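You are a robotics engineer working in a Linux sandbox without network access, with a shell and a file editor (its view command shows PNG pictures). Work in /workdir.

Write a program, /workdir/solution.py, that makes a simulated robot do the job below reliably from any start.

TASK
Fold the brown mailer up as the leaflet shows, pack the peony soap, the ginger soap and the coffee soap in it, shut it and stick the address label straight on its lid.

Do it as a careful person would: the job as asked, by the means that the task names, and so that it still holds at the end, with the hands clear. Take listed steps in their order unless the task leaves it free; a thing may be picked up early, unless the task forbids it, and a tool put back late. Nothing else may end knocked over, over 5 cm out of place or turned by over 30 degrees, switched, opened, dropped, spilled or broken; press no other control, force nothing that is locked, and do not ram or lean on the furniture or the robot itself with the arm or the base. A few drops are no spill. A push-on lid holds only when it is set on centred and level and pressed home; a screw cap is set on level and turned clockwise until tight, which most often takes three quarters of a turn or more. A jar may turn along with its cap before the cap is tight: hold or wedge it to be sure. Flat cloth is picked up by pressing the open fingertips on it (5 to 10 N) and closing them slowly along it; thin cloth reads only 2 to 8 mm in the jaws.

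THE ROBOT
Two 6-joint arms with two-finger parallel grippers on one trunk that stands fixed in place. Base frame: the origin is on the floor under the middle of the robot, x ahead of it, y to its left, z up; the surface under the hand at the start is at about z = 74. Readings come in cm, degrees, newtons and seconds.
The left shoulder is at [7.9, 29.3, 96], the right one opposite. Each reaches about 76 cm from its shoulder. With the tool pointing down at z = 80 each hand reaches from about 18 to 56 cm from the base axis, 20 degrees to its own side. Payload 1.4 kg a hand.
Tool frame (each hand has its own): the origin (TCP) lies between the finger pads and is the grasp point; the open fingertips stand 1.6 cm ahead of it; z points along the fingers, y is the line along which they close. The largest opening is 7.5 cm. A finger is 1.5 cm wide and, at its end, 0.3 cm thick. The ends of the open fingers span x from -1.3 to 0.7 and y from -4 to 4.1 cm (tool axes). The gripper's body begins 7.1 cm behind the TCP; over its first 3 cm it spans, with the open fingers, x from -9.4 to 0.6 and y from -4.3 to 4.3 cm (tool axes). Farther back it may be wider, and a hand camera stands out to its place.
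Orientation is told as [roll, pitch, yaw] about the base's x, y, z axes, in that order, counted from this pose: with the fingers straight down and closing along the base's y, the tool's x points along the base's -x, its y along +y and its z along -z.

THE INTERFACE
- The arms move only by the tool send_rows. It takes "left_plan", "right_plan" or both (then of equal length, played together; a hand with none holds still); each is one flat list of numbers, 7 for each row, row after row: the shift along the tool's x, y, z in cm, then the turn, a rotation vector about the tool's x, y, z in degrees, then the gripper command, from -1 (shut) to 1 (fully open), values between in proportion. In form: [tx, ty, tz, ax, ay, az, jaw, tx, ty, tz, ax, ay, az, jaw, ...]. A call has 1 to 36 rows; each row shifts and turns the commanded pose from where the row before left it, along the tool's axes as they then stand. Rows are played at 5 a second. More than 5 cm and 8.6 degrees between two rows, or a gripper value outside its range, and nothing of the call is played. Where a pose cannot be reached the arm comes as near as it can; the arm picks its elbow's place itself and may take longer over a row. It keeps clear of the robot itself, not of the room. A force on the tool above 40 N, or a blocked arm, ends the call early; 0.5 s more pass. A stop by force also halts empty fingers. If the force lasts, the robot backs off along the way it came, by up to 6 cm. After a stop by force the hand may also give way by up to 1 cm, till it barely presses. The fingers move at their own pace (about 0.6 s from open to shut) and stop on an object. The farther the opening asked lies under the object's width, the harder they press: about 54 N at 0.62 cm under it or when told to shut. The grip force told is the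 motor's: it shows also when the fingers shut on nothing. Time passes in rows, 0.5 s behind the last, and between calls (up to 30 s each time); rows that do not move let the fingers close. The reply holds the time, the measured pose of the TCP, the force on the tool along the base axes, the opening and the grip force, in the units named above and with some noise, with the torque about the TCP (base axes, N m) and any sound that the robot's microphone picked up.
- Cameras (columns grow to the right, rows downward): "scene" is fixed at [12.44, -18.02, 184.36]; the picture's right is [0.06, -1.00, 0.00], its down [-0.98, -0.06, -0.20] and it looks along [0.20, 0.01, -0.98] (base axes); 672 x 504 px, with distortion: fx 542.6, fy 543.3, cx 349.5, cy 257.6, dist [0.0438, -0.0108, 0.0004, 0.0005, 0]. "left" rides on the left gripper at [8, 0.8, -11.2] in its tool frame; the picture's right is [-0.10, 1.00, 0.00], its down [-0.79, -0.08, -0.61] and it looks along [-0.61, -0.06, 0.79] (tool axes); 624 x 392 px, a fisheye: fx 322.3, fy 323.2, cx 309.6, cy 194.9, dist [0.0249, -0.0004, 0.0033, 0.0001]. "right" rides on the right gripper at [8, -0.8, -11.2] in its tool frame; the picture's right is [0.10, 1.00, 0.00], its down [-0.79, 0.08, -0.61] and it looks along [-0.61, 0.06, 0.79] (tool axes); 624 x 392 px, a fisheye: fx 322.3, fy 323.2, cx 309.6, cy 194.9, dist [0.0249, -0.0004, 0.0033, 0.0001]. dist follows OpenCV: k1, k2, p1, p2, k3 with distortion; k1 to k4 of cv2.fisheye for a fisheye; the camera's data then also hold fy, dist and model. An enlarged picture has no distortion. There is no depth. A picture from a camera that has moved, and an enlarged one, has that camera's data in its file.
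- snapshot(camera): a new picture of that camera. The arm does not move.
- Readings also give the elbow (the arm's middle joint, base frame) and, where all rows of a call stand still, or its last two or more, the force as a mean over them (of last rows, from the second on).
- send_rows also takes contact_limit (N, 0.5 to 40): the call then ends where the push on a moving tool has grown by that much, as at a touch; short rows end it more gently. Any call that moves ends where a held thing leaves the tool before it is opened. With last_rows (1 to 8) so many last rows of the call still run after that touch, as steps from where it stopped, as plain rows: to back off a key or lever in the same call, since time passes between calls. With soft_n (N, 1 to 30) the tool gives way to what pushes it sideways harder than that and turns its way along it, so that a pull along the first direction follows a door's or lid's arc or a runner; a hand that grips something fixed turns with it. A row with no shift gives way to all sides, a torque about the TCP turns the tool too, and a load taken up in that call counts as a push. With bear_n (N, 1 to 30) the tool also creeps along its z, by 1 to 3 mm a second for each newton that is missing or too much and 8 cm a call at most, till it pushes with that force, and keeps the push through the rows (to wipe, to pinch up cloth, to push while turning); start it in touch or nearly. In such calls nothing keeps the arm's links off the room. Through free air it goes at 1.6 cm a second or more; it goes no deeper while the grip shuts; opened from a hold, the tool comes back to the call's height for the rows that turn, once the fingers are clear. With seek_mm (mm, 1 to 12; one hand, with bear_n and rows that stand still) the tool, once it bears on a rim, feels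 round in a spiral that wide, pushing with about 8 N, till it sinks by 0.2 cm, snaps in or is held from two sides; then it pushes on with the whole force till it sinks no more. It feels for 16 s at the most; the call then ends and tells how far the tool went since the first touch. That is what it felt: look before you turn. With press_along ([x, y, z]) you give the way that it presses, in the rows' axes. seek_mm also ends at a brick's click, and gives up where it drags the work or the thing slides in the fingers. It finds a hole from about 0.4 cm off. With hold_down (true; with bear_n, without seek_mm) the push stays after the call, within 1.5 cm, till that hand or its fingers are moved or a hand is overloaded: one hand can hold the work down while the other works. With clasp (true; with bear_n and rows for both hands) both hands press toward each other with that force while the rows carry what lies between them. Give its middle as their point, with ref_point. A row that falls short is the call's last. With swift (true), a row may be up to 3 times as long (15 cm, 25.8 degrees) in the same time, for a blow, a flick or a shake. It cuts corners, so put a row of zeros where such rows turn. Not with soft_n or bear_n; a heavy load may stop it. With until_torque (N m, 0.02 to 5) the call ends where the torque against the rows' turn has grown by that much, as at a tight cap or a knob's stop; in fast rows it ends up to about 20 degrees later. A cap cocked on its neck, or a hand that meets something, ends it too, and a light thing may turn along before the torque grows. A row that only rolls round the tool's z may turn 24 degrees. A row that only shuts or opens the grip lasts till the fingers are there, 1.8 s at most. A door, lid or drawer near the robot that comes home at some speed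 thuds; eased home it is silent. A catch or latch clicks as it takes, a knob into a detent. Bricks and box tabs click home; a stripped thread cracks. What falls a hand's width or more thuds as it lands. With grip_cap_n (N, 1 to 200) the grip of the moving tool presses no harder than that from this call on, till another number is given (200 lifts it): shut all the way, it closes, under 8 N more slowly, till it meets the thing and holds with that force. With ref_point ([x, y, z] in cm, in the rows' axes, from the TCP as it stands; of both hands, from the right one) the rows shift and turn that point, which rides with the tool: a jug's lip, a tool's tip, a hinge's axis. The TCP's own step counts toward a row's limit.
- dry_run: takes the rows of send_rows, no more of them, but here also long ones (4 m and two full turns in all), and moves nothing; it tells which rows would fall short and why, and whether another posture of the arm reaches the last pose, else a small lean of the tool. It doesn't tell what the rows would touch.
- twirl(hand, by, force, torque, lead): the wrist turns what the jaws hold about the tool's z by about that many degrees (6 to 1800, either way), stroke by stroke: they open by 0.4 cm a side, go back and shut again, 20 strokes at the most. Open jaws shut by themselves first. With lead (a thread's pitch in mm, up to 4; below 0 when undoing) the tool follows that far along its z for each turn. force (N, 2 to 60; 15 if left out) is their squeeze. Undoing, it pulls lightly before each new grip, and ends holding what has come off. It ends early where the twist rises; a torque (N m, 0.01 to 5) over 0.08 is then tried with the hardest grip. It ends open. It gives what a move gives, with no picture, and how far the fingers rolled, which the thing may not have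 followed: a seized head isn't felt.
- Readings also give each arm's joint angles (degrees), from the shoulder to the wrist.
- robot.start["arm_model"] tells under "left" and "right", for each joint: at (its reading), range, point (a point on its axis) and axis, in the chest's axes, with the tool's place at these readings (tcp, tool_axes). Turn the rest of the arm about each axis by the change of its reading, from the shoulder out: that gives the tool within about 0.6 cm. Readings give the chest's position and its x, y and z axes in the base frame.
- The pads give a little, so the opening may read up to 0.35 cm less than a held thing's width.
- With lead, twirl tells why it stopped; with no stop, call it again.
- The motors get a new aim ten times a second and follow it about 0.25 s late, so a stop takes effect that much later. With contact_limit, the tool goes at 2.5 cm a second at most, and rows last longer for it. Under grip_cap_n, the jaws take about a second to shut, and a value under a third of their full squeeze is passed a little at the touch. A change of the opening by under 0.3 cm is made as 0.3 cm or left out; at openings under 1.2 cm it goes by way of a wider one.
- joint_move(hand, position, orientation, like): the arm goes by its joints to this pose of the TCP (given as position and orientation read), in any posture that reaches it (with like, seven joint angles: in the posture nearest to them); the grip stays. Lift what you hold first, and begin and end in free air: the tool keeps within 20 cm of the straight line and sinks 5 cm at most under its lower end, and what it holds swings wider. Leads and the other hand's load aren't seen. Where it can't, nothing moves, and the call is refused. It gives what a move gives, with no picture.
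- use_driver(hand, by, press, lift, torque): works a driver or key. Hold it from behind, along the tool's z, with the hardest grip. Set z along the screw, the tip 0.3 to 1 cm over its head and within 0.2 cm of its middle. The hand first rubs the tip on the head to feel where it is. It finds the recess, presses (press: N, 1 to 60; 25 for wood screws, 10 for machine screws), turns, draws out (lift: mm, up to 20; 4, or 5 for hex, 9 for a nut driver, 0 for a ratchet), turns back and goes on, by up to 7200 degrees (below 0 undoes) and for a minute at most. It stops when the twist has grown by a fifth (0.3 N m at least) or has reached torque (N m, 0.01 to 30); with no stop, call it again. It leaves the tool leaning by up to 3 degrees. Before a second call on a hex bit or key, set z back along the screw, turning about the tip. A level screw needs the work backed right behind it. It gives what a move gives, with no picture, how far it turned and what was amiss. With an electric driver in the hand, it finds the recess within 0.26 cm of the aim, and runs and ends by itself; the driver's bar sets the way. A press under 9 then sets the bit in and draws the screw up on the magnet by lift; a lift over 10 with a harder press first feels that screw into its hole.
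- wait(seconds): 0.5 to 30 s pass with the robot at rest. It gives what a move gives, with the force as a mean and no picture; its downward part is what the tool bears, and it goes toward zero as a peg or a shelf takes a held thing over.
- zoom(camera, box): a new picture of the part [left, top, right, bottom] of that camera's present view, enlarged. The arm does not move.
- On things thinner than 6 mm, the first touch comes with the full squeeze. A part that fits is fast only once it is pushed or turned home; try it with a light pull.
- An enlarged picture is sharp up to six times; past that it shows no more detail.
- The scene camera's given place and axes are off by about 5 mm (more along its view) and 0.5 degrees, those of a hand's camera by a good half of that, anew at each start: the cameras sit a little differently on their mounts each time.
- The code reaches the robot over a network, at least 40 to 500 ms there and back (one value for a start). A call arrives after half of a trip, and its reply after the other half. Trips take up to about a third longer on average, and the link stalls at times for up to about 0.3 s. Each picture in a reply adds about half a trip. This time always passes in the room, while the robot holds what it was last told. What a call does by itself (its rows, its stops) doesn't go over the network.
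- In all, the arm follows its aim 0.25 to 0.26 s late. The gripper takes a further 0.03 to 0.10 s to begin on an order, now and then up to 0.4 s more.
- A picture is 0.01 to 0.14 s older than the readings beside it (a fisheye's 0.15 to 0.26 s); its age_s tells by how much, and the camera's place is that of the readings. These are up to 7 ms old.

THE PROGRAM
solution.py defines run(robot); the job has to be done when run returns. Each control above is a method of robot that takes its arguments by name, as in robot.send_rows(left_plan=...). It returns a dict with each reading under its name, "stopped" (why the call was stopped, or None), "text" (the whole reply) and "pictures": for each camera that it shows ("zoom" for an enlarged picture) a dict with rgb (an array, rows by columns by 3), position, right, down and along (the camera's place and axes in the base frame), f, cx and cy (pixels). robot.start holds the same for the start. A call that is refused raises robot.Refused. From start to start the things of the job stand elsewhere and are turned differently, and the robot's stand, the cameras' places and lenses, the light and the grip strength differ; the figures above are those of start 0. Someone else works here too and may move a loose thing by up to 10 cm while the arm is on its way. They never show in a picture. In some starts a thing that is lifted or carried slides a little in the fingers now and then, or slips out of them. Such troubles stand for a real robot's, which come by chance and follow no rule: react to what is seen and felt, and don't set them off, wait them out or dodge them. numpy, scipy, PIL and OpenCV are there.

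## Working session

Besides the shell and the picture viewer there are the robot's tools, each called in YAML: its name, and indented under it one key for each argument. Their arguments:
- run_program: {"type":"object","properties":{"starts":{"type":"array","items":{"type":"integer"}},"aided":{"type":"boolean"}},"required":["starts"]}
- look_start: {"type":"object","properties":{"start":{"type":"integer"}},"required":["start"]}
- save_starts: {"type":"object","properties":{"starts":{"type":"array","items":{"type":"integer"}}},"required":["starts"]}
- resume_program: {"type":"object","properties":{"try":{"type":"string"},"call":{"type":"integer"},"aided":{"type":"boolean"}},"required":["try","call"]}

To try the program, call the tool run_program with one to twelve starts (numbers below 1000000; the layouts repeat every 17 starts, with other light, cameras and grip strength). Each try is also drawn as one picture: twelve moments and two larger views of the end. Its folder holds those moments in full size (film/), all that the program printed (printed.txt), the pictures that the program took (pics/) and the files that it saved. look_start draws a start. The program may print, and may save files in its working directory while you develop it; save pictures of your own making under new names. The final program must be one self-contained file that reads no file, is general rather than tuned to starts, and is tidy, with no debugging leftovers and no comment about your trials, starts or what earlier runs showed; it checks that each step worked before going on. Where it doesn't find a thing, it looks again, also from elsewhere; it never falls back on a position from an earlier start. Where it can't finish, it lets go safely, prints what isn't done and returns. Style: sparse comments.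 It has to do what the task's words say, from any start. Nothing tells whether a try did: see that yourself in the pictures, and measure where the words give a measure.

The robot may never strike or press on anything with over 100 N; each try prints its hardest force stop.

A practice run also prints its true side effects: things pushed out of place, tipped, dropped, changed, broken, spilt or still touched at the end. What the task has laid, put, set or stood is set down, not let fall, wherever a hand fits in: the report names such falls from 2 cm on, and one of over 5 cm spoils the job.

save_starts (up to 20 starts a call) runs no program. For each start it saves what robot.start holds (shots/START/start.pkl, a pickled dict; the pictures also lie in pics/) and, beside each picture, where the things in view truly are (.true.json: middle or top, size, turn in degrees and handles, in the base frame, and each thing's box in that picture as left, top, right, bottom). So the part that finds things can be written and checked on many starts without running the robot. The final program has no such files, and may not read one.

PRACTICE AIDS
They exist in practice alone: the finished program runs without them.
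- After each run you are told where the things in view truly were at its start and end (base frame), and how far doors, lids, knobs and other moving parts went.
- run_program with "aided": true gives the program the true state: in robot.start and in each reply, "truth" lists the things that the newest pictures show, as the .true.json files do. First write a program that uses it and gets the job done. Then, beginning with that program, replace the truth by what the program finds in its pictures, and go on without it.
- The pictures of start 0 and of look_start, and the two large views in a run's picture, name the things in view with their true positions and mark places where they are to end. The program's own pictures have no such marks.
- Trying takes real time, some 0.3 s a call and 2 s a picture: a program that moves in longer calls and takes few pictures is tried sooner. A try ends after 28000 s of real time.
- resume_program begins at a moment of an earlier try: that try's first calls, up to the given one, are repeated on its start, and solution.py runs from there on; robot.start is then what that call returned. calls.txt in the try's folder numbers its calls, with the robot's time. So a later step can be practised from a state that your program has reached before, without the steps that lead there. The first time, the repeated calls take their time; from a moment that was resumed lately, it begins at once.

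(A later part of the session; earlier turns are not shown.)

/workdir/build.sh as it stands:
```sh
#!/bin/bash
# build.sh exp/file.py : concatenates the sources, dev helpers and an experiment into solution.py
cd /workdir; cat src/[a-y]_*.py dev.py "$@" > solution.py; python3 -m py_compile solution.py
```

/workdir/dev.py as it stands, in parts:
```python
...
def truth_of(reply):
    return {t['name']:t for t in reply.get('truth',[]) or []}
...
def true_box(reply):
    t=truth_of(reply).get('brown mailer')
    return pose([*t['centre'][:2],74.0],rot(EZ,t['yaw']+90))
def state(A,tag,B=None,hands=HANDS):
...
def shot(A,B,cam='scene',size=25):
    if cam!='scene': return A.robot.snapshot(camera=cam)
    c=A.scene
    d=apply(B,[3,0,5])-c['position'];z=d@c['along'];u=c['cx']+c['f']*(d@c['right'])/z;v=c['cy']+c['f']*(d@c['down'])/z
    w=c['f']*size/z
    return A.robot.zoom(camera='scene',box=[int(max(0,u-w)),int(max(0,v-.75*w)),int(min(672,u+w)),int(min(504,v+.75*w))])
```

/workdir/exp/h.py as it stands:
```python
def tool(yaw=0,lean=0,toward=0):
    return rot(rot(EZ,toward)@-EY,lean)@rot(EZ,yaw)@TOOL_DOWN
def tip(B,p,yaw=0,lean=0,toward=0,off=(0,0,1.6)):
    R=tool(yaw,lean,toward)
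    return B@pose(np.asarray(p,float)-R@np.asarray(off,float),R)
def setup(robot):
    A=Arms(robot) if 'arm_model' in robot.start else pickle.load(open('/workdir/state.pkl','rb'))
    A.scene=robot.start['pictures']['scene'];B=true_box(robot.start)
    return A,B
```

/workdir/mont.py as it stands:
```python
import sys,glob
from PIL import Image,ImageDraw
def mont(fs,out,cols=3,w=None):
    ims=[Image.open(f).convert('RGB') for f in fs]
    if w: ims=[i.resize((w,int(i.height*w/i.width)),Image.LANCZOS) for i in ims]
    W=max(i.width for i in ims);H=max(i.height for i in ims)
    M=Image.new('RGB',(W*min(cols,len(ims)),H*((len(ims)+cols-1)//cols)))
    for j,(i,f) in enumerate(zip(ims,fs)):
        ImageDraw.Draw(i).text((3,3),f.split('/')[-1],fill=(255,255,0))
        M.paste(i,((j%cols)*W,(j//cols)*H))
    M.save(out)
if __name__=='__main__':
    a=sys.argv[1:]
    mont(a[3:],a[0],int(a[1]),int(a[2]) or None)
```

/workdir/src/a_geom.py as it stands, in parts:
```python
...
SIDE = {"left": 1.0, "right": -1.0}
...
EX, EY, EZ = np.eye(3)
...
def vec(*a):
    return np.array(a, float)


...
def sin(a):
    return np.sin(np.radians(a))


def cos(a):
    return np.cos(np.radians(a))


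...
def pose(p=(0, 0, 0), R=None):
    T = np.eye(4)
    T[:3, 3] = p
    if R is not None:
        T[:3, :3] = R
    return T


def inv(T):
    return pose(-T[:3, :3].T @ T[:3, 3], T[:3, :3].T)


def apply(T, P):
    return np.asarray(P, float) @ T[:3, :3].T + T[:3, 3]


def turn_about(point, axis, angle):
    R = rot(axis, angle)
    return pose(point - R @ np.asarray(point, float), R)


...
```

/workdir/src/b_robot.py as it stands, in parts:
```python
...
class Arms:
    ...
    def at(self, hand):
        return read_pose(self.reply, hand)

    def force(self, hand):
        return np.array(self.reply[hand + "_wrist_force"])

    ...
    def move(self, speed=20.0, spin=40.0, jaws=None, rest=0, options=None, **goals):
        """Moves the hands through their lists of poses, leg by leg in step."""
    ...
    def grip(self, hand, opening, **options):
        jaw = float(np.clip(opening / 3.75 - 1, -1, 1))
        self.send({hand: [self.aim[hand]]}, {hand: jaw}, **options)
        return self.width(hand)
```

```bash
cd /workdir; cat > src/c_mailer.py <<'E'


# The blank in its own frame (cm): origin under the middle of the base, x toward the lid, y to the left.
CARD = 0.28
HALF_X, HALF_Y, WALL = 5.9, 10.8, 6.75
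LID_X, TUCK_X, TUCK_END = 12.65, 24.15, 30.3
TOP_Y, INNER_Y, INNER_END = 17.65, 18.35, 24.82
EAR_Y, WING_Y = 10.5, 9.73


def blank_panels():
    """name: (parent, point on the crease, crease axis, outline)."""
    def both(half):
        return half + [(x, -y) for x, y in half[::-1]]

    notch = [(-12.63 + 1.07 * sin(a), 1.07 * cos(a)) for a in (0, 25, 50, 77)]
    panels = {
        "base": (None, None, None, both([(-HALF_X, HALF_Y), (HALF_X, HALF_Y)])),
        "front": ("base", (-HALF_X, 0), EY, both([(-HALF_X, EAR_Y), (-12.63, EAR_Y)] + notch)),
        "back": ("base", (HALF_X, 0), -EY, both([(HALF_X, EAR_Y), (LID_X, EAR_Y)])),
        "lid": ("back", (LID_X, 0), -EY, both([(LID_X, WING_Y), (TUCK_X, WING_Y)])),
        "tuck": ("lid", (TUCK_X, 0), -EY,
                 both([(TUCK_X, 9.22), (28.1, 9.22), (28.95, 9.05), (29.65, 8.58), (30.13, 7.87), (TUCK_END, 7.0)])),
    }
    ear = [(6.17, EAR_Y), (6.17, 15.55), (6.57, 15.95), (10.85, 15.95), (12.22, 13.5), (12.42, EAR_Y)]
    wing = [(12.95, WING_Y), (13.1, 10.75), (13.55, 11.8), (14.2, 12.7), (15.1, 13.65), (16.3, 14.6), (17.8, 15.57),
            (21.4, 15.57), (23.45, WING_Y)]
    for hand, s in SIDE.items():
        def side(points):
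            return [(x, s * y) for x, y in points]

        def strip(y0, x0, y1, x1):
            return side([(-x0, y0), (x0, y0), (x1, y1), (-x1, y1)])

        panels[hand + " outer"] = ("base", (0, s * HALF_Y), s * EX, strip(HALF_Y, 6.02, TOP_Y, 6.02))
        panels[hand + " top"] = (hand + " outer", (0, s * TOP_Y), s * EX, strip(TOP_Y, 5.62, INNER_Y, 5.6))
        panels[hand + " inner"] = (hand + " top", (0, s * INNER_Y), s * EX, strip(INNER_Y, 5.6, INNER_END, 5.33))
        panels[hand + " front ear"] = ("front", (0, s * EAR_Y), s * EX, side([(-x, y) for x, y in ear]))
        panels[hand + " back ear"] = ("back", (0, s * EAR_Y), s * EX, side(ear))
        panels[hand + " wing"] = ("lid", (0, s * WING_Y), s * EX, side(wing))
    return panels


PANELS = blank_panels()


def fold(angles):
    """For each panel, the map from flat coordinates to the folded mailer's."""
    frames = {"base": np.eye(4)}
    for name, (parent, point, axis, _) in PANELS.items():
        if parent:
            frames[name] = frames[parent] @ turn_about(vec(*point, CARD / 2), axis, angles.get(name, 0.0))
    return frames
E
cat >> dev.py <<'E'
LONG={'left front ear':'left front ear','right front ear':'right front ear','left back ear':'left back ear','right back ear':'right back ear','left outer wall':'left outer','right outer wall':'right outer','left wall top':'left top','right wall top':'right top','left inner wall':'left inner','right inner wall':'right inner','front wall':'front','back wall':'back','lid':'lid','tuck flap':'tuck','left lid wing':'left wing','right lid wing':'right wing'}
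def true_angles(reply):
    return {LONG[n[13:]]:t['now'] for n,t in truth_of(reply).items() if n[13:] in LONG and 'now' in t}
E
cat > exp/e3.py <<'E'
def run(robot):
    A,B=setup(robot)
    def S(t): state(A,t,B,['left'])
    off=(0,3.75,1.6)
    A.move(left=tip(B,[0,26,6],0,5,-90,off),right=tip(B,[0,-9,6],0,30,90),jaws={'left':1,'right':-1},rest=2)
    A.move(right=tip(B,[0,-9,-3],0,30,90),speed=8);state(A,'hold',B)
    robot.snapshot(camera='left')
    P=lambda p,lean=5:tip(B,p,0,lean,-90,off)
    A.move(left=P([0,25.8,-1.2]),speed=8)
    A.move(left=P([0,23.3,-.6]),speed=4)
    A.move(left=[P([0,23.2,3]),P([0,22.5,6],15),P([0,21.5,8],35)],speed=8);S('lifted')
    def on_inner(ang,depth,lift=0):
        return B@fold(ang)['left inner']@pose([0,INNER_END-depth,CARD/2+lift],tool(0,90,-90))
    ang=true_angles(A.reply)
    A.move(left=[on_inner(ang,.5,3.75)],speed=8);S('under')
    robot.snapshot(camera='left')
    A.move(left=[on_inner(ang,.5,0)],speed=8,jaws={'left':-1},rest=2);S('pinched')
    robot.snapshot(camera='left');shot(A,B)
    def arc(ang,new):
        n=int(max(abs(new[k]-ang[k]) for k in new)/6)+1
        return [on_inner({k:ang[k]+(new[k]-ang[k])*(i+1)/n for k in new},.5) for i in range(n)]
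    for lo in [45,70,90,110,130]:
        new={'left outer':lo,'left top':0,'left inner':0}
        A.move(left=arc(ang,new),rest=1,spin=43);S(f'lo{lo}')
        A.move(left=on_inner(new,-5),jaws={'left':.5},speed=8);S('free')
        A.reply=robot.wait(seconds=3);S('wait')
        if lo in(45,90,130): shot(A,B)
        ang=true_angles(A.reply)
        if 'left outer' not in ang: 
            robot.snapshot(camera='left');A.reply=robot.wait(seconds=.5);ang=true_angles(A.reply)
        ang={k:ang.get(k,0) for k in new}
        if sum(ang.values())<30: break
        A.move(left=[on_inner(ang,-5),on_inner(ang,.5)],jaws={'left':.5});A.grip('left',0);S('regrip')
E
./build.sh exp/h.py exp/e3.py
```

```text
(no output)
```

run_program:
  starts: [7]
  aided: true

```text
start 7: the program ran to its end; ended at 26 s after 15 calls; force stops 0; side effects: parcel is still touched; picture: runs/010_start7/film.png
truly, at the start (base frame, cm): brown mailer middle [41.6, 1.4, 74.1], turned -86.0 degrees; peony soap middle [32.1, 31.6, 75.0], turned -152.0 degrees; brown mailer inside top [42.0, 1.4, 74.3], turned -86.0 degrees; ginger soap middle [64.1, 34.7, 75.0], turned 90.0 degrees; coffee soap middle [45.1, 31.7, 75.0], turned -13.0 degrees; address label middle [32.9, -31.5, 81.6], turned -106.0 degrees; foot bung middle [34.0, -45.5, 75.7], turned -90.0 degrees; label feeder middle [38.0, -32.9, 77.7], turned -106.0 degrees; mould pipe middle [34.0, -55.0, 79.5], turned 0.0 degrees; brown mailer left inner wall middle [40.0, 23.0, 74.1], turned to 0.0 degrees (shut 90.0, open 0.0); brown mailer left wall top middle [40.2, 19.3, 74.1], turned to 0.0 degrees (shut 90.0, open 0.0); foot bung middle [43.5, -45.5, 75.7], turned -90.0 degrees; mould pipe middle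 [43.5, -55.0, 79.5], turned 0.0 degrees; brown mailer left front ear middle [31.5, 13.8, 74.1], turned to -0.0 degrees (shut 90.0, open 0.0); brown mailer left outer wall middle [40.5, 15.6, 74.1], turned to -0.0 degrees (shut 90.0, open 0.0); brown mailer left back ear middle [49.7, 15.2, 74.1], turned to 0.0 degrees (shut 90.0, open 0.0)
truly, at the end (base frame, cm): brown mailer middle [41.6, 1.9, 74.1], turned -85.0 degrees; peony soap middle [32.1, 31.6, 75.0], turned -152.0 degrees; brown mailer inside top [42.0, 1.9, 74.3], turned -85.0 degrees; ginger soap middle [64.1, 34.7, 75.0], turned 90.0 degrees; coffee soap middle [46.2, 31.4, 75.0], turned -11.0 degrees; address label middle [32.9, -31.5, 81.6], turned -106.0 degrees; brown mailer right outer wall middle [42.7, -12.3, 74.2], turned to 0.0 degrees (shut 90.0, open 0.0); brown mailer right wall top middle [43.0, -16.0, 74.2], turned to -0.0 degrees (shut 90.0, open 0.0); brown mailer right back ear middle [51.8, -10.5, 74.2], turned to 0.0 degrees (shut 90.0, open 0.0); brown mailer right front ear middle [33.5, -11.9, 74.2], turned to 0.0 degrees (shut 90.0, open 0.0); brown mailer left inner wall middle [39.9, 23.5, 74.2], turned to 0.6 degrees (shut 90.0, open 0.0); brown mailer right inner wall middle [43.3, -19.7, 74.2], turned to -0.0 degrees (shut 90.0, open 0.0); brown mailer left wall top middle [40.2, 19.8, 74.2], turned to 0.4 degrees (shut 90.0, open 0.0); brown mailer back wall middle [50.9, 2.6, 74.1], turned to -0.0 degrees (shut 90.0, open 0.0); brown mailer front wall middle [32.3, 1.2, 74.2], turned to 0.0 degrees (shut 90.0, open 0.0); brown mailer left outer wall middle [40.5, 16.1, 74.1], turned to -0.0 degrees (shut 90.0, open 0.0)
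truly, parts that move: brown mailer left inner wall turns from 90 (shut) to 0 (open) degrees: 0 at the start, 0 to 0.6 on the way, 0.6 at the end; brown mailer left wall top turns from 90 (shut) to 0 (open) degrees: 0 at the start, 0 to 0.4 on the way, 0.4 at the end; brown mailer left front ear turns from 90 (shut) to 0 (open) degrees: -0 at the start, -0 to -0 on the way, -0 at the end; brown mailer left outer wall turns from 90 (shut) to 0 (open) degrees: -0 at the start, -0 to 0.1 on the way, -0 at the end; brown mailer left back ear turns from 90 (shut) to 0 (open) degrees: 0 at the start, 0 to 0 on the way, 0 at the end; brown mailer right outer wall turns from 90 (shut) to 0 (open) degrees: -0 at the start, -0 to -0 on the way, 0 at the end; brown mailer right wall top turns from 90 (shut) to 0 (open) degrees: 0 at the start, 0 to 0 on the way, -0 at the end; brown mailer right front ear turns from 90 (shut) to 0 (open) degrees: -0 at the start, -0 to -0 on the way, 0 at the end
hold t=5.3 l [-0.43 23.    8.3 ] d[ 0.43 -0.59 -0.38] f[-6.7  1.9  1.2] w7.5 r [ 0.39 -9.78  1.47] d[-0.39 -0.02 -3.08] f[-5.3 -3.5 11.6] w0.0 M[41.7, 1.6, 74.1] -86.0 0 
lifted t=12.5 l [ 0.13 19.6  10.41] d[-0.13 -0.25  1.05] f[ 3.6 -1.  -2.4] w7.5 M[41.6, 1.8, 74.1] -85.0 0 li1
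under t=14.8 l [ 1.72 23.48  7.21] d[0. 0. 0.] f[-1.5 -2.9 10.4] w7.45 M[41.6, 1.9, 74.1] -85.0 0 li1 |left hand out of reach, approached as far as the arm can: row 7 (row 7: joint 4 at its end (1 is at the shoulder); short by 1.2 cm and 7.0 degrees)
pinched t=16.7 STOP stopped in row 2 (left hand): the arm was blocked (forearm on something outside); the commanded pose is now the measured one l [ 1.12 23.56  6.66] d[0. 0. 0.] f[ 2.8  2.7 -0.7] w0.0 M[41.6, 1.9, 74.1] -85.0 0 li1 |left hand out of reach, approached as far as the arm can: row 1 (row 1: joint 4 at its end (1 is at the shoulder); short by 0.6 cm and 1.0 degrees) |the left forearm leant on something, up to 10 N |stops so far: 1 |stopped in row 2 (left hand): the arm was blocked (forearm on something outside); the commanded pose is now the measured one
lo45 t=19.3 l [ 1.17 23.69  6.6 ] d[0. 0. 0.] f[-9.3 -7.2 11.3] w0.0 M[41.6, 1.9, 74.1] -85.0 0 li1 |left hand out of reach, approached as far as the arm can: row 2 (row 2: joint 4 at its end (1 is at the shoulder); short by 2.5 cm and 2.0 degrees) |the left forearm leant on something, up to 13 N |stops so far: 1
free t=21.3 l [-0.38 23.9  11.17] d[0.38 0.35 2.42] f[ 6.   2.6 -0.4] w5.64 M[41.6, 1.9, 74.1] -85.0 0 li1 |the left forearm leant on something, up to 15 N |stops so far: 1
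wait t=25.2 l [-0.54 24.24 10.85] d[0.54 0.01 2.74] f[ 5.6  3.  -0.9] w5.64 M[41.6, 1.9, 74.1] -85.0 0 li1 |stops so far: 1
```

```bash
cd /workdir; python3 - <<'E'
s=open('exp/e3.py').read()
s=s.replace("""    robot.snapshot(camera='left')
    P=lambda p,lean=5:tip(B,p,0,lean,-90,off)
    A.move(left=P([0,25.8,-1.2]),speed=8)
    A.move(left=P([0,23.3,-.6]),speed=4)
    A.move(left=[P([0,23.2,3]),P([0,22.5,6],15),P([0,21.5,8],35)],speed=8);S('lifted')
""","""    robot.snapshot(camera='left');B=true_box(A.reply)
    P=lambda p,lean=5:tip(B,p,0,lean,-90,off)
    A.move(left=[P([0,26,3]),P([0,26,-1.2])],speed=8);S('down')
    A.move(left=P([0,23.3,-.6]),speed=4);S('push')
    A.move(left=[P([0,23.2,3])],speed=10);S('z3')
    A.move(left=[P([0,22.5,6],15),P([0,21.5,8],35)],speed=8);S('lifted')
    if true_angles(A.reply)['left outer']<5: return
""")
open('exp/e3.py','w').write(s)
E
./build.sh exp/h.py exp/e3.py
```

```text
(no output)
```

run_program:
  starts: [7]
  aided: true

```text
start 7: the program ran to its end; ended at 13 s after 7 calls; force stops 0; side effects: parcel is still touched; picture: runs/011_start7/film.png
truly, at the start (base frame, cm): brown mailer middle [41.6, 1.4, 74.1], turned -86.0 degrees; peony soap middle [32.1, 31.6, 75.0], turned -152.0 degrees; brown mailer inside top [42.0, 1.4, 74.3], turned -86.0 degrees; ginger soap middle [64.1, 34.7, 75.0], turned 90.0 degrees; coffee soap middle [45.1, 31.7, 75.0], turned -13.0 degrees; address label middle [32.9, -31.5, 81.6], turned -106.0 degrees; foot bung middle [34.0, -45.5, 75.7], turned -90.0 degrees; label feeder middle [38.0, -32.9, 77.7], turned -106.0 degrees; mould pipe middle [34.0, -55.0, 79.5], turned 0.0 degrees; brown mailer left inner wall middle [40.0, 23.0, 74.1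], turned to 0.0 degrees (shut 90.0, open 0.0); brown mailer left wall top middle [40.2, 19.3, 74.1], turned to 0.0 degrees (shut 90.0, open 0.0); foot bung middle [43.5, -45.5, 75.7], turned -90.0 degrees; mould pipe middle [43.5, -55.0, 79.5], turned 0.0 degrees; brown mailer left front ear middle [31.5, 13.8, 74.1], turned to -0.0 degrees (shut 90.0, open 0.0); brown mailer left outer wall middle [40.5, 15.6, 74.1], turned to -0.0 degrees (shut 90.0, open 0.0); brown mailer left back ear middle [49.7, 15.2, 74.1], turned to 0.0 degrees (shut 90.0, open 0.0)
truly, at the end (base frame, cm): brown mailer middle [41.6, 1.8, 74.1], turned -86.0 degrees; peony soap middle [32.1, 31.6, 75.0], turned -152.0 degrees; brown mailer inside top [42.0, 1.9, 74.3], turned -86.0 degrees; ginger soap middle [64.1, 34.7, 75.0], turned 90.0 degrees; coffee soap middle [45.1, 31.7, 75.0], turned -13.0 degrees; address label middle [32.9, -31.5, 81.6], turned -106.0 degrees; brown mailer right outer wall middle [42.7, -12.4, 74.2], turned to 0.0 degrees (shut 90.0, open 0.0); brown mailer right wall top middle [43.0, -16.1, 74.2], turned to -0.0 degrees (shut 90.0, open 0.0); brown mailer right back ear middle [51.7, -10.6, 74.2], turned to 0.0 degrees (shut 90.0, open 0.0); brown mailer right front ear middle [33.4, -11.9, 74.2], turned to 0.0 degrees (shut 90.0, open 0.0); brown mailer left wall top middle [40.2, 19.8, 74.2], turned to 0.5 degrees (shut 90.0, open 0.0); brown mailer left inner wall middle [40.0, 23.4, 74.2], turned to 0.7 degrees (shut 90.0, open 0.0); brown mailer right inner wall middle [43.2, -19.8, 74.2], turned to -0.0 degrees (shut 90.0, open 0.0); brown mailer left outer wall middle [40.5, 16.0, 74.2], turned to 0.0 degrees (shut 90.0, open 0.0); brown mailer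 back wall middle [50.9, 2.5, 74.1], turned to 0.0 degrees (shut 90.0, open 0.0); brown mailer front wall middle [32.3, 1.1, 74.2], turned to 0.1 degrees (shut 90.0, open 0.0)
truly, parts that move: brown mailer left inner wall turns from 90 (shut) to 0 (open) degrees: 0 at the start, 0 to 2.8 on the way, 0.7 at the end; brown mailer left wall top turns from 90 (shut) to 0 (open) degrees: 0 at the start, 0 to 3.1 on the way, 0.5 at the end; brown mailer left front ear turns from 90 (shut) to 0 (open) degrees: -0 at the start, -0 to -0 on the way, 0 at the end; brown mailer left outer wall turns from 90 (shut) to 0 (open) degrees: -0 at the start, -0 to 4.5 on the way, 0 at the end; brown mailer left back ear turns from 90 (shut) to 0 (open) degrees: 0 at the start, 0 to 0 on the way, 0 at the end; brown mailer right outer wall turns from 90 (shut) to 0 (open) degrees: -0 at the start, -0 to -0 on the way, 0 at the end; brown mailer right wall top turns from 90 (shut) to 0 (open) degrees: 0 at the start, 0 to 0 on the way, -0 at the end; brown mailer right front ear turns from 90 (shut) to 0 (open) degrees: -0 at the start, -0 to -0 on the way, 0 at the end
hold t=5.3 l [-0.43 22.9   8.28] d[ 0.43 -0.49 -0.36] f[-6.6  1.7  1.2] w7.5 r [ 0.42 -9.81  1.48] d[-0.42  0.01 -3.09] f[-5.2 -3.3 11.3] w0.0 M[41.6, 1.6, 74.1] -86.0 0 
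down t=7.9 l [ 0.3  22.62  1.78] d[-0.3  -0.22 -1.06] f[ 0.9 -0.4  8. ] w7.5 M[41.7, 1.8, 74.1] -86.0 0 
push t=9.6 l [ 0.04 21.22  1.74] d[-0.04 -1.52 -0.42] f[-6.8  5.7  2.2] w7.5 M[41.7, 1.8, 74.1] -86.0 0 
z3 t=10.9 l [-0.15 21.11  3.57] d[ 0.15 -1.51  1.35] f[ 0.3  4.  -3.1] w7.5 M[41.6, 1.8, 74.1] -86.0 0 li3 lo4 lt3
lifted t=13.1 l [ 0.28 19.67 10.35] d[-0.28 -0.32  1.11] f[ 4.5 -1.1 -2.3] w7.5 M[41.6, 1.8, 74.1] -86.0 0 li1
```

```bash
cd /workdir; R=$(ls -d runs/* | tail -1); cut -c1-250 $R/printed.txt | head -20; python3 mont.py pics/a.png 4 500 $(ls $R/pics/*.png | tail -n +4)
```

```text
hold t=5.3 l [-0.43 22.9   8.28] d[ 0.43 -0.49 -0.36] f[-6.6  1.7  1.2] w7.5 r [ 0.42 -9.81  1.48] d[-0.42  0.01 -3.09] f[-5.2 -3.3 11.3] w0.0 M[41.6, 1.6, 74.1] -86.0 0 
down t=7.9 l [ 0.3  22.62  1.78] d[-0.3  -0.22 -1.06] f[ 0.9 -0.4  8. ] w7.5 M[41.7, 1.8, 74.1] -86.0 0 
push t=9.6 l [ 0.04 21.22  1.74] d[-0.04 -1.52 -0.42] f[-6.8  5.7  2.2] w7.5 M[41.7, 1.8, 74.1] -86.0 0 
z3 t=10.9 l [-0.15 21.11  3.57] d[ 0.15 -1.51  1.35] f[ 0.3  4.  -3.1] w7.5 M[41.6, 1.8, 74.1] -86.0 0 li3 lo4 lt3
lifted t=13.1 l [ 0.28 19.67 10.35] d[-0.28 -0.32  1.11] f[ 4.5 -1.1 -2.3] w7.5 M[41.6, 1.8, 74.1] -86.0 0 li1
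```

```bash
cd /workdir; python3 - <<'E'
s=open('exp/e3.py').read()
s=s.replace("lean=5:","lean=3:")
s=s.replace("""    A.move(left=[P([0,22.5,6],15),P([0,21.5,8],35)],speed=8);S('lifted')
    if true_angles(A.reply)['left outer']<5: return
""","""    for y,z in [(22.3,6),(21.2,8),(19.6,9.6),(17.5,11),(15.5,11.7)]:
        A.move(left=[P([0,y,z])],speed=8);S('lift')
    if true_angles(A.reply)['left outer']<5: return
""")
s=s.replace("""    A.move(left=[on_inner(ang,.5,3.75)],speed=8);S('under')
""","""    A.move(left=[P([0,15.5,9.5]),on_inner(ang,.5,3.75)],speed=8);S('under')
""")
s=s.replace("for lo in [45,70,90,110,130]","for lo in [60,80,100,120]")
open('exp/e3.py','w').write(s)
E
./build.sh exp/h.py exp/e3.py
```

```text
(no output)
```

run_program:
  starts: [7]
  aided: true

```text
start 7: the program ran to its end; ended at 18 s after 11 calls; force stops 0; side effects: parcel is still touched; picture: runs/012_start7/film.png
truly, at the start (base frame, cm): brown mailer middle [41.6, 1.4, 74.1], turned -86.0 degrees; peony soap middle [32.1, 31.6, 75.0], turned -152.0 degrees; brown mailer inside top [42.0, 1.4, 74.3], turned -86.0 degrees; ginger soap middle [64.1, 34.7, 75.0], turned 90.0 degrees; coffee soap middle [45.1, 31.7, 75.0], turned -13.0 degrees; address label middle [32.9, -31.5, 81.6], turned -106.0 degrees; foot bung middle [34.0, -45.5, 75.7], turned -90.0 degrees; label feeder middle [38.0, -32.9, 77.7], turned -106.0 degrees; mould pipe middle [34.0, -55.0, 79.5], turned 0.0 degrees; brown mailer left inner wall middle [40.0, 23.0, 74.1], turned to 0.0 degrees (shut 90.0, open 0.0); brown mailer left wall top middle [40.2, 19.3, 74.1], turned to 0.0 degrees (shut 90.0, open 0.0); foot bung middle [43.5, -45.5, 75.7], turned -90.0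 degrees; mould pipe middle [43.5, -55.0, 79.5], turned 0.0 degrees; brown mailer left front ear middle [31.5, 13.8, 74.1], turned to -0.0 degrees (shut 90.0, open 0.0); brown mailer left outer wall middle [40.5, 15.6, 74.1], turned to -0.0 degrees (shut 90.0, open 0.0); brown mailer left back ear middle [49.7, 15.2, 74.1], turned to 0.0 degrees (shut 90.0, open 0.0)
truly, at the end (base frame, cm): brown mailer middle [41.7, 1.7, 74.1], turned -86.0 degrees; peony soap middle [32.1, 31.6, 75.0], turned -152.0 degrees; brown mailer inside top [42.1, 1.7, 74.3], turned -86.0 degrees; ginger soap middle [64.1, 34.7, 75.0], turned 90.0 degrees; coffee soap middle [45.1, 31.7, 75.0], turned -13.0 degrees; address label middle [32.9, -31.5, 81.6], turned -106.0 degrees; brown mailer right outer wall middle [42.6, -12.5, 74.1], turned to 0.0 degrees (shut 90.0, open 0.0); brown mailer right wall top middle [42.9, -16.2, 74.2], turned to -0.0 degrees (shut 90.0, open 0.0); brown mailer right back ear middle [51.7, -10.8, 74.2], turned to 0.0 degrees (shut 90.0, open 0.0); brown mailer right front ear middle [33.4, -12.0, 74.2], turned to 0.0 degrees (shut 90.0, open 0.0); brown mailer right inner wall middle [43.1, -19.9, 74.2], turned to -0.0 degrees (shut 90.0, open 0.0); brown mailer left outer wall middle [40.7, 15.9, 74.2], turned to 0.0 degrees (shut 90.0, open 0.0); brown mailer back wall middle [51.0, 2.4, 74.1], turned to 0.0 degrees (shut 90.0, open 0.0); brown mailer front wall middle [32.4, 1.1, 74.2], turned to 0.1 degrees (shut 90.0, open 0.0); brown mailer left wall top middle [40.4, 19.7, 74.2], turned to 0.3 degrees (shut 90.0, open 0.0); brown mailer left front ear middle [31.6, 14.2, 74.2], turned to -0.0 degrees (shut 90.0, open 0.0)
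truly, parts that move: brown mailer left inner wall turns from 90 (shut) to 0 (open) degrees: 0 at the start, 0 to 0.2 on the way, 0.2 at the end; brown mailer left wall top turns from 90 (shut) to 0 (open) degrees: 0 at the start, 0 to 0.4 on the way, 0.3 at the end; brown mailer left front ear turns from 90 (shut) to 0 (open) degrees: -0 at the start, -0 to -0 on the way, -0 at the end; brown mailer left outer wall turns from 90 (shut) to 0 (open) degrees: -0 at the start, -0 to -0 on the way, 0 at the end; brown mailer left back ear turns from 90 (shut) to 0 (open) degrees: 0 at the start, 0 to 0 on the way, -0 at the end; brown mailer right outer wall turns from 90 (shut) to 0 (open) degrees: -0 at the start, -0 to -0 on the way, 0 at the end; brown mailer right wall top turns from 90 (shut) to 0 (open) degrees: 0 at the start, 0 to 0 on the way, -0 at the end; brown mailer right front ear turns from 90 (shut) to 0 (open) degrees: -0 at the start, -0 to -0 on the way, 0 at the end
hold t=5.3 l [-0.38 22.93  8.3 ] d[ 0.38 -0.53 -0.38] f[-6.8  1.7  1.3] w7.5 r [ 0.32 -9.85  1.47] d[-0.32  0.05 -3.08] f[-5.4 -5.7 14.4] w0.0 M[41.6, 1.5, 74.1] -86.0 0 
down t=7.9 l [ 0.21 22.41  1.72] d[-0.21 -0.07 -1.13] f[ 0.3 -0.2  6.3] w7.49 M[41.7, 1.6, 74.1] -86.0 0 
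push t=9.6 l [ 0.09 21.13  1.85] d[-0.09 -1.5  -0.66] f[-5.5  5.6  3.7] w7.5 M[41.7, 1.7, 74.1] -86.0 0 
z3 t=10.9 l [-0.44 19.97  3.44] d[ 0.44 -0.43  1.35] f[-0.2  0.6 -3.3] w7.5 M[41.7, 1.7, 74.1] -86.0 0 
lift t=12.3 l [-0.08 18.99  6.62] d[ 0.08 -0.35  1.17] f[-0.3  1.1 -3.3] w7.5 M[41.7, 1.7, 74.1] -86.0 0 
lift t=13.6 l [-0.21 18.04  8.49] d[ 0.21 -0.5   1.3 ] f[ 0.   0.3 -3.4] w7.5 M[41.7, 1.7, 74.1] -86.0 0 
lift t=14.9 l [-0.21 16.37 10.11] d[ 0.21 -0.44  1.28] f[ 0.8  0.1 -3.9] w7.5 M[41.7, 1.7, 74.1] -86.0 0 
lift t=16.3 l [-0.15 14.28 11.72] d[ 0.15 -0.44  1.07] f[-0.3  1.3 -3.6] w7.5 M[41.7, 1.7, 74.1] -86.0 0 
lift t=17.7 l [ 0.08 12.15 13.28] d[-0.08 -0.32  0.21] f[-5.   4.2 -1.4] w7.5 M[41.7, 1.7, 74.1] -86.0 0
```

```bash
cd /workdir; R=$(ls -d runs/* | tail -1); cut -c1-250 $R/printed.txt | head -14; python3 mont.py pics/a.png 4 500 $(ls $R/pics/*.png | tail -n +4)
```

```text
hold t=5.3 l [-0.38 22.93  8.3 ] d[ 0.38 -0.53 -0.38] f[-6.8  1.7  1.3] w7.5 r [ 0.32 -9.85  1.47] d[-0.32  0.05 -3.08] f[-5.4 -5.7 14.4] w0.0 M[41.6, 1.5, 74.1] -86.0 0 
down t=7.9 l [ 0.21 22.41  1.72] d[-0.21 -0.07 -1.13] f[ 0.3 -0.2  6.3] w7.49 M[41.7, 1.6, 74.1] -86.0 0 
push t=9.6 l [ 0.09 21.13  1.85] d[-0.09 -1.5  -0.66] f[-5.5  5.6  3.7] w7.5 M[41.7, 1.7, 74.1] -86.0 0 
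z3 t=10.9 l [-0.44 19.97  3.44] d[ 0.44 -0.43  1.35] f[-0.2  0.6 -3.3] w7.5 M[41.7, 1.7, 74.1] -86.0 0 
lift t=12.3 l [-0.08 18.99  6.62] d[ 0.08 -0.35  1.17] f[-0.3  1.1 -3.3] w7.5 M[41.7, 1.7, 74.1] -86.0 0 
lift t=13.6 l [-0.21 18.04  8.49] d[ 0.21 -0.5   1.3 ] f[ 0.   0.3 -3.4] w7.5 M[41.7, 1.7, 74.1] -86.0 0 
lift t=14.9 l [-0.21 16.37 10.11] d[ 0.21 -0.44  1.28] f[ 0.8  0.1 -3.9] w7.5 M[41.7, 1.7, 74.1] -86.0 0 
lift t=16.3 l [-0.15 14.28 11.72] d[ 0.15 -0.44  1.07] f[-0.3  1.3 -3.6] w7.5 M[41.7, 1.7, 74.1] -86.0 0 
lift t=17.7 l [ 0.08 12.15 13.28] d[-0.08 -0.32  0.21] f[-5.   4.2 -1.4] w7.5 M[41.7, 1.7, 74.1] -86.0 0 
```

```bash
cd /workdir; cat > exp/e3.py <<'E'
def run(robot):
    A,B=setup(robot)
    off=(0,3.75,1.6)
    def S(t):
        T=inv(B)@A.at('left')
        state(A,t+' tip%s lean %.1f'%(apply(T,off),np.degrees(np.arcsin(-T[1,2]))),B,[])
    A.move(left=tip(B,[0,26,6],0,5,-90,off),right=tip(B,[0,-9,6],0,20,90),jaws={'left':1,'right':-1},rest=2)
    A.move(right=tip(B,[0,-9,-3],0,20,90),speed=8,rest=3)
    robot.snapshot(camera='left')
    for lean in (7,9,5,7):
        B=true_box(A.reply)
        P=lambda p:tip(B,p,0,lean,-90,off)
        A.move(left=[P([0,26,3]),P([0,26,-1.2])],speed=8);S(f'down {lean}')
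        A.move(left=P([0,23.3,-.6]),speed=4);S('push')
        A.move(left=[P([0,23.2,3])],speed=10);S('z3')
        if true_angles(A.reply)['left outer']<2: continue
        for y,z in [(22.3,6),(21.2,8),(19.6,9.6),(17.5,11),(15.5,11.7)]:
            A.move(left=[P([0,y,z])],speed=8);S('lift')
        if true_angles(A.reply)['left outer']>5: break
        A.move(left=[P([0,26,8])])
    else: return
    def S(t): state(A,t,B,['left'])
    def on_inner(ang,depth,lift=0):
        return B@fold(ang)['left inner']@pose([0,INNER_END-depth,CARD/2+lift],tool(0,90,-90))
    ang=true_angles(A.reply)
    A.move(left=[P([0,15.5,9.5]),on_inner(ang,.5,3.75)],speed=8);S('under')
    robot.snapshot(camera='left')
    A.move(left=[on_inner(ang,.5,0)],speed=8,jaws={'left':-1},rest=2);S('pinched')
    robot.snapshot(camera='left');shot(A,B)
    def arc(ang,new):
        n=int(max(abs(new[k]-ang[k]) for k in new)/6)+1
        return [on_inner({k:ang[k]+(new[k]-ang[k])*(i+1)/n for k in new},.5) for i in range(n)]
    for lo in [60,80,100,115]:
        new={'left outer':lo,'left top':0,'left inner':0}
        A.move(left=arc(ang,new),rest=1,spin=43);S(f'lo{lo}')
        A.move(left=on_inner(new,-5),jaws={'left':.5},speed=8);S('free')
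        A.reply=robot.wait(seconds=3);S('wait')
        shot(A,B)
        robot.snapshot(camera='left');A.reply=robot.wait(seconds=.5);ang=true_angles(A.reply)
        ang={k:ang.get(k,0) for k in new}
        if sum(ang.values())<35: break
        A.move(left=[on_inner(ang,-5),on_inner(ang,.5)],jaws={'left':.5});A.grip('left',0);S('regrip')
E
./build.sh exp/h.py exp/e3.py
```

```text
(no output)
```

run_program:
  starts: [7]
  aided: true

```text
start 7: the program ran to its end; ended at 61 s after 39 calls; force stops 0; side effects: parcel is still touched; picture: runs/013_start7/film.png
truly, at the start (base frame, cm): brown mailer middle [41.6, 1.4, 74.1], turned -86.0 degrees; peony soap middle [32.1, 31.6, 75.0], turned -152.0 degrees; brown mailer inside top [42.0, 1.4, 74.3], turned -86.0 degrees; ginger soap middle [64.1, 34.7, 75.0], turned 90.0 degrees; coffee soap middle [45.1, 31.7, 75.0], turned -13.0 degrees; address label middle [32.9, -31.5, 81.6], turned -106.0 degrees; foot bung middle [34.0, -45.5, 75.7], turned -90.0 degrees; label feeder middle [38.0, -32.9, 77.7], turned -106.0 degrees; mould pipe middle [34.0, -55.0, 79.5], turned 0.0 degrees; brown mailer left inner wall middle [40.0, 23.0, 74.1], turned to 0.0 degrees (shut 90.0, open 0.0); brown mailer left wall top middle [40.2, 19.3, 74.1], turned to 0.0 degrees (shut 90.0, open 0.0); foot bung middle [43.5, -45.5, 75.7], turned -90.0 degrees; mould pipe middle [43.5, -55.0, 79.5], turned 0.0 degrees; brown mailer left front ear middle [31.5, 13.8, 74.1], turned to -0.0 degrees (shut 90.0, open 0.0); brown mailer left outer wall middle [40.5, 15.6, 74.1], turned to -0.0 degrees (shut 90.0, open 0.0); brown mailer left back ear middle [49.7, 15.2, 74.1], turned to 0.0 degrees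 (shut 90.0, open 0.0)
truly, at the end (base frame, cm): brown mailer middle [41.6, 1.6, 74.1], turned -85.0 degrees; peony soap middle [32.1, 31.6, 75.0], turned -152.0 degrees; brown mailer inside top [42.0, 1.6, 74.3], turned -85.0 degrees; ginger soap middle [64.1, 34.7, 75.0], turned 90.0 degrees; coffee soap middle [45.1, 31.7, 75.0], turned -13.0 degrees; address label middle [32.9, -31.5, 81.6], turned -106.0 degrees; brown mailer right outer wall middle [42.7, -12.6, 74.2], turned to 0.1 degrees (shut 90.0, open 0.0); brown mailer right wall top middle [43.0, -16.3, 74.2], turned to -0.0 degrees (shut 90.0, open 0.0); brown mailer left inner wall middle [39.8, 23.2, 74.3], turned to -0.1 degrees (shut 90.0, open 0.0); brown mailer right back ear middle [51.7, -10.8, 74.2], turned to 0.1 degrees (shut 90.0, open 0.0); brown mailer right front ear middle [33.5, -12.2, 74.2], turned to 0.1 degrees (shut 90.0, open 0.0); brown mailer left wall top middle [40.1, 19.5, 74.3], turned to -0.5 degrees (shut 90.0, open 0.0); brown mailer right inner wall middle [43.3, -20.0, 74.2], turned to -0.0 degrees (shut 90.0, open 0.0); brown mailer left outer wall middle [40.4, 15.8, 74.2], turned to 1.2 degrees (shut 90.0, open 0.0); brown mailer back wall middle [50.8, 2.3, 74.1], turned to 0.0 degrees (shut 90.0, open 0.0); brown mailer front wall middle [32.3, 0.9, 74.2], turned to 0.0 degrees (shut 90.0, open 0.0)
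truly, parts that move: brown mailer left inner wall turns from 90 (shut) to 0 (open) degrees: 0 at the start, -0.7 to 8.9 on the way, -0.1 at the end; brown mailer left wall top turns from 90 (shut) to 0 (open) degrees: 0 at the start, -0.9 to 9.6 on the way, -0.5 at the end; brown mailer left front ear turns from 90 (shut) to 0 (open) degrees: -0 at the start, -0 to 0.1 on the way, 0.1 at the end; brown mailer left outer wall turns from 90 (shut) to 0 (open) degrees: -0 at the start, -0 to 13.2 on the way, 1.2 at the end; brown mailer left back ear turns from 90 (shut) to 0 (open) degrees: 0 at the start, 0 to 0 on the way, 0 at the end; brown mailer right outer wall turns from 90 (shut) to 0 (open) degrees: -0 at the start, -0 to 0.2 on the way, 0.1 at the end; brown mailer right wall top turns from 90 (shut) to 0 (open) degrees: 0 at the start, 0 to 0 on the way, -0 at the end; brown mailer right front ear turns from 90 (shut) to 0 (open) degrees: -0 at the start, -0 to 0.2 on the way, 0.1 at the end
 -0.05] lean 5.1 t=10.3 M[41.6, 1.4, 74.1] -86.0 0 
z3 tip[-0.05 24.59  1.77] lean 4.7 t=11.6 M[41.6, 1.4, 74.1] -86.0 0 li3 lo4 lt3
lift tip[-0.07 23.75  4.87] lean 4.4 t=12.9 M[41.6, 1.4, 74.1] -86.0 0 li9 lo11 lt10
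lift tip[-0.14 22.16  6.83] lean 5.2 t=14.2 M[41.6, 1.4, 74.1] -86.0 0 li-1 lo1 lt-1
lift tip[-0.24 20.1   8.44] lean 6.0 t=15.6 M[41.6, 1.4, 74.1] -86.0 0 li-1 lo1 lt-1
lift tip[-0.08 17.93 10.04] lean 6.2 t=16.9 M[41.6, 1.4, 74.1] -86.0 0 li-1 lo1 lt-1
lift tip[ 0.15 15.88 11.45] lean 6.7 t=18.2 M[41.6, 1.4, 74.1] -86.0 0 lo1 lt-1
down 9 tip[ 0.13 25.99 -0.13] lean 8.1 t=22.1 M[41.6, 1.5, 74.1] -86.0 0 li-1 lo1 lt-1
push tip[-0.07 24.74 -0.07] lean 6.8 t=23.9 M[41.6, 1.5, 74.1] -86.0 0 li-1 lo1 lt-1
z3 tip[-0.09 24.65  1.83] lean 6.5 t=25.2 M[41.6, 1.5, 74.1] -86.0 0 li2 lo5 lt3
lift tip[-0.09 23.81  4.93] lean 6.4 t=26.5 M[41.6, 1.5, 74.1] -86.0 0 li8 lo12 lt8
lift tip[-0.23 22.02  6.9 ] lean 7.4 t=27.9 M[41.6, 1.5, 74.1] -86.0 0 li-1 lo1 lt-1
lift tip[-0.14 20.22  8.4 ] lean 7.9 t=29.2 M[41.6, 1.5, 74.1] -86.0 0 li-1 lo1 lt-1
lift tip[ 0.04 17.96  9.99] lean 8.2 t=30.6 M[41.6, 1.5, 74.1] -86.0 0 li-1 lo1 lt-1
lift tip[ 0.09 15.86 11.26] lean 8.6 t=31.9 M[41.6, 1.5, 74.1] -86.0 0 lo1 lt-1
down 5 tip[ 0.14 26.04 -0.09] lean 5.5 t=35.8 M[41.6, 1.5, 74.1] -86.0 0 li-1 lo1 lt-1
push tip[-0.07 24.74 -0.07] lean 3.2 t=37.5 M[41.6, 1.5, 74.1] -86.0 0 li-1
z3 tip[-0.08 24.66  1.82] lean 2.8 t=38.9 M[41.6, 1.5, 74.1] -86.0 0 li2 lo5 lt2
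lift tip[-0.08 23.74  5.05] lean 2.7 t=40.2 M[41.6, 1.5, 74.1] -85.0 0 li8 lo13 lt8
lift tip[-0.22 22.2   7.03] lean 3.3 t=41.5 M[41.6, 1.5, 74.1] -85.0 0 lo1 lt-1
lift tip[-0.23 20.06  8.47] lean 4.1 t=42.8 M[41.6, 1.5, 74.1] -85.0 0 lo1 lt-1
lift tip[-0.01 17.89 10.1 ] lean 4.4 t=44.2 M[41.6, 1.5, 74.1] -85.0 0 lo1 lt-1
lift tip[ 0.12 15.92 11.43] lean 4.8 t=45.5 M[41.6, 1.5, 74.1] -85.0 0 lo1 lt-1
down 7 tip[ 0.07 25.77 -0.09] lean 6.5 t=49.4 M[41.6, 1.6, 74.1] -85.0 0 lo1 lt-1
push tip[-0.11 24.68 -0.06] lean 5.0 t=51.1 M[41.6, 1.6, 74.1] -85.0 0 lo1 lt-1
z3 tip[-0.1  24.59  1.87] lean 4.7 t=52.4 M[41.6, 1.6, 74.1] -85.0 0 li2 lo6 lt2
lift tip[-0.11 23.68  4.98] lean 4.7 t=53.8 M[41.6, 1.6, 74.1] -85.0 0 li8 lo13 lt8
lift tip[-0.18 21.81  6.98] lean 5.6 t=55.1 M[41.6, 1.6, 74.1] -85.0 0 lo1
lift tip[-0.03 20.05  8.46] lean 6.2 t=56.5 M[41.6, 1.6, 74.1] -85.0 0 lo1
lift tip[-0.01 17.91 10.06] lean 6.4 t=57.8 M[41.6, 1.6, 74.1] -85.0 0 lo1
lift tip[ 0.13 15.78 11.47] lean 6.9 t=59.1 M[41.6, 1.6, 74.1] -85.0 0 lo1
```

```bash
cd /workdir; R=$(ls -d runs/* | tail -1); cut -c1-250 $R/printed.txt | head -24; python3 mont.py pics/a.png 4 500 $(ls $R/pics/*.png | tail -n +4)
```

```text
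down 7 tip[ 0.19 26.02 -0.09] lean 6.3 t=8.5 M[41.6, 1.4, 74.1] -86.0 0 
push tip[-0.01 24.7  -0.05] lean 5.1 t=10.3 M[41.6, 1.4, 74.1] -86.0 0 
z3 tip[-0.05 24.59  1.77] lean 4.7 t=11.6 M[41.6, 1.4, 74.1] -86.0 0 li3 lo4 lt3
lift tip[-0.07 23.75  4.87] lean 4.4 t=12.9 M[41.6, 1.4, 74.1] -86.0 0 li9 lo11 lt10
lift tip[-0.14 22.16  6.83] lean 5.2 t=14.2 M[41.6, 1.4, 74.1] -86.0 0 li-1 lo1 lt-1
lift tip[-0.24 20.1   8.44] lean 6.0 t=15.6 M[41.6, 1.4, 74.1] -86.0 0 li-1 lo1 lt-1
lift tip[-0.08 17.93 10.04] lean 6.2 t=16.9 M[41.6, 1.4, 74.1] -86.0 0 li-1 lo1 lt-1
lift tip[ 0.15 15.88 11.45] lean 6.7 t=18.2 M[41.6, 1.4, 74.1] -86.0 0 lo1 lt-1
down 9 tip[ 0.13 25.99 -0.13] lean 8.1 t=22.1 M[41.6, 1.5, 74.1] -86.0 0 li-1 lo1 lt-1
push tip[-0.07 24.74 -0.07] lean 6.8 t=23.9 M[41.6, 1.5, 74.1] -86.0 0 li-1 lo1 lt-1
z3 tip[-0.09 24.65  1.83] lean 6.5 t=25.2 M[41.6, 1.5, 74.1] -86.0 0 li2 lo5 lt3
lift tip[-0.09 23.81  4.93] lean 6.4 t=26.5 M[41.6, 1.5, 74.1] -86.0 0 li8 lo12 lt8
lift tip[-0.23 22.02  6.9 ] lean 7.4 t=27.9 M[41.6, 1.5, 74.1] -86.0 0 li-1 lo1 lt-1
lift tip[-0.14 20.22  8.4 ] lean 7.9 t=29.2 M[41.6, 1.5, 74.1] -86.0 0 li-1 lo1 lt-1
lift tip[ 0.04 17.96  9.99] lean 8.2 t=30.6 M[41.6, 1.5, 74.1] -86.0 0 li-1 lo1 lt-1
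lift tip[ 0.09 15.86 11.26] lean 8.6 t=31.9 M[41.6, 1.5, 74.1] -86.0 0 lo1 lt-1
down 5 tip[ 0.14 26.04 -0.09] lean 5.5 t=35.8 M[41.6, 1.5, 74.1] -86.0 0 li-1 lo1 lt-1
push tip[-0.07 24.74 -0.07] lean 3.2 t=37.5 M[41.6, 1.5, 74.1] -86.0 0 li-1
z3 tip[-0.08 24.66  1.82] lean 2.8 t=38.9 M[41.6, 1.5, 74.1] -86.0 0 li2 lo5 lt2
lift tip[-0.08 23.74  5.05] lean 2.7 t=40.2 M[41.6, 1.5, 74.1] -85.0 0 li8 lo13 lt8
lift tip[-0.22 22.2   7.03] lean 3.3 t=41.5 M[41.6, 1.5, 74.1] -85.0 0 lo1 lt-1
lift tip[-0.23 20.06  8.47] lean 4.1 t=42.8 M[41.6, 1.5, 74.1] -85.0 0 lo1 lt-1
lift tip[-0.01 17.89 10.1 ] lean 4.4 t=44.2 M[41.6, 1.5, 74.1] -85.0 0 lo1 lt-1
lift tip[ 0.12 15.92 11.43] lean 4.8 t=45.5 M[41.6, 1.5, 74.1] -85.0 0 lo1 lt-1
```

```bash
cd /workdir; cat > exp/e4.py <<'E'
def run(robot):
    A,B=setup(robot)
    off=(0,3.75,1.6)
    def S(t):
        T=inv(B)@A.at('left');p=apply(T,off)
        state(A,t+' tip%s lean %.1f r %.2f f%s'%(p,np.degrees(np.arcsin(-T[1,2])),np.hypot(p[1]-10.8,p[2]-.14),A.force('left')),B,[])
    A.move(left=tip(B,[0,26,6],0,5,-90,off),right=tip(B,[0,-9,6],0,20,90),jaws={'left':1,'right':-1},rest=2)
    A.move(right=tip(B,[0,-9,-3],0,20,90),speed=8,rest=3)
    robot.snapshot(camera='left')
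    for r,steps in ((13.0,[[10,20],[30],[40]]),(13.0,[[10,20,30,40,50,60]]),(13.4,[[10,20,30,40,50,60]])):
        B=true_box(A.reply)
        P=lambda p:tip(B,p,0,8,-90,off)
        A.move(left=[P([0,27,5]),P([0,26,3]),P([0,26,-1.2])],speed=10)
        A.move(left=P([0,23.3,-.6]),speed=4);S('push')
        for st in steps:
            A.move(left=[P([0,10.8+r*cos(a),1.2+r*sin(a)]) for a in st],speed=12);S(f'a{st[-1]}')
        A.move(left=[P([0,22,16])]);S('off')
        if true_angles(A.reply)['left outer']>5: break
    robot.snapshot(camera='left');shot(A,B)
    A.reply=robot.wait(seconds=10);S('wait')
E
./build.sh exp/h.py exp/e4.py
```

```text
(no output)
```

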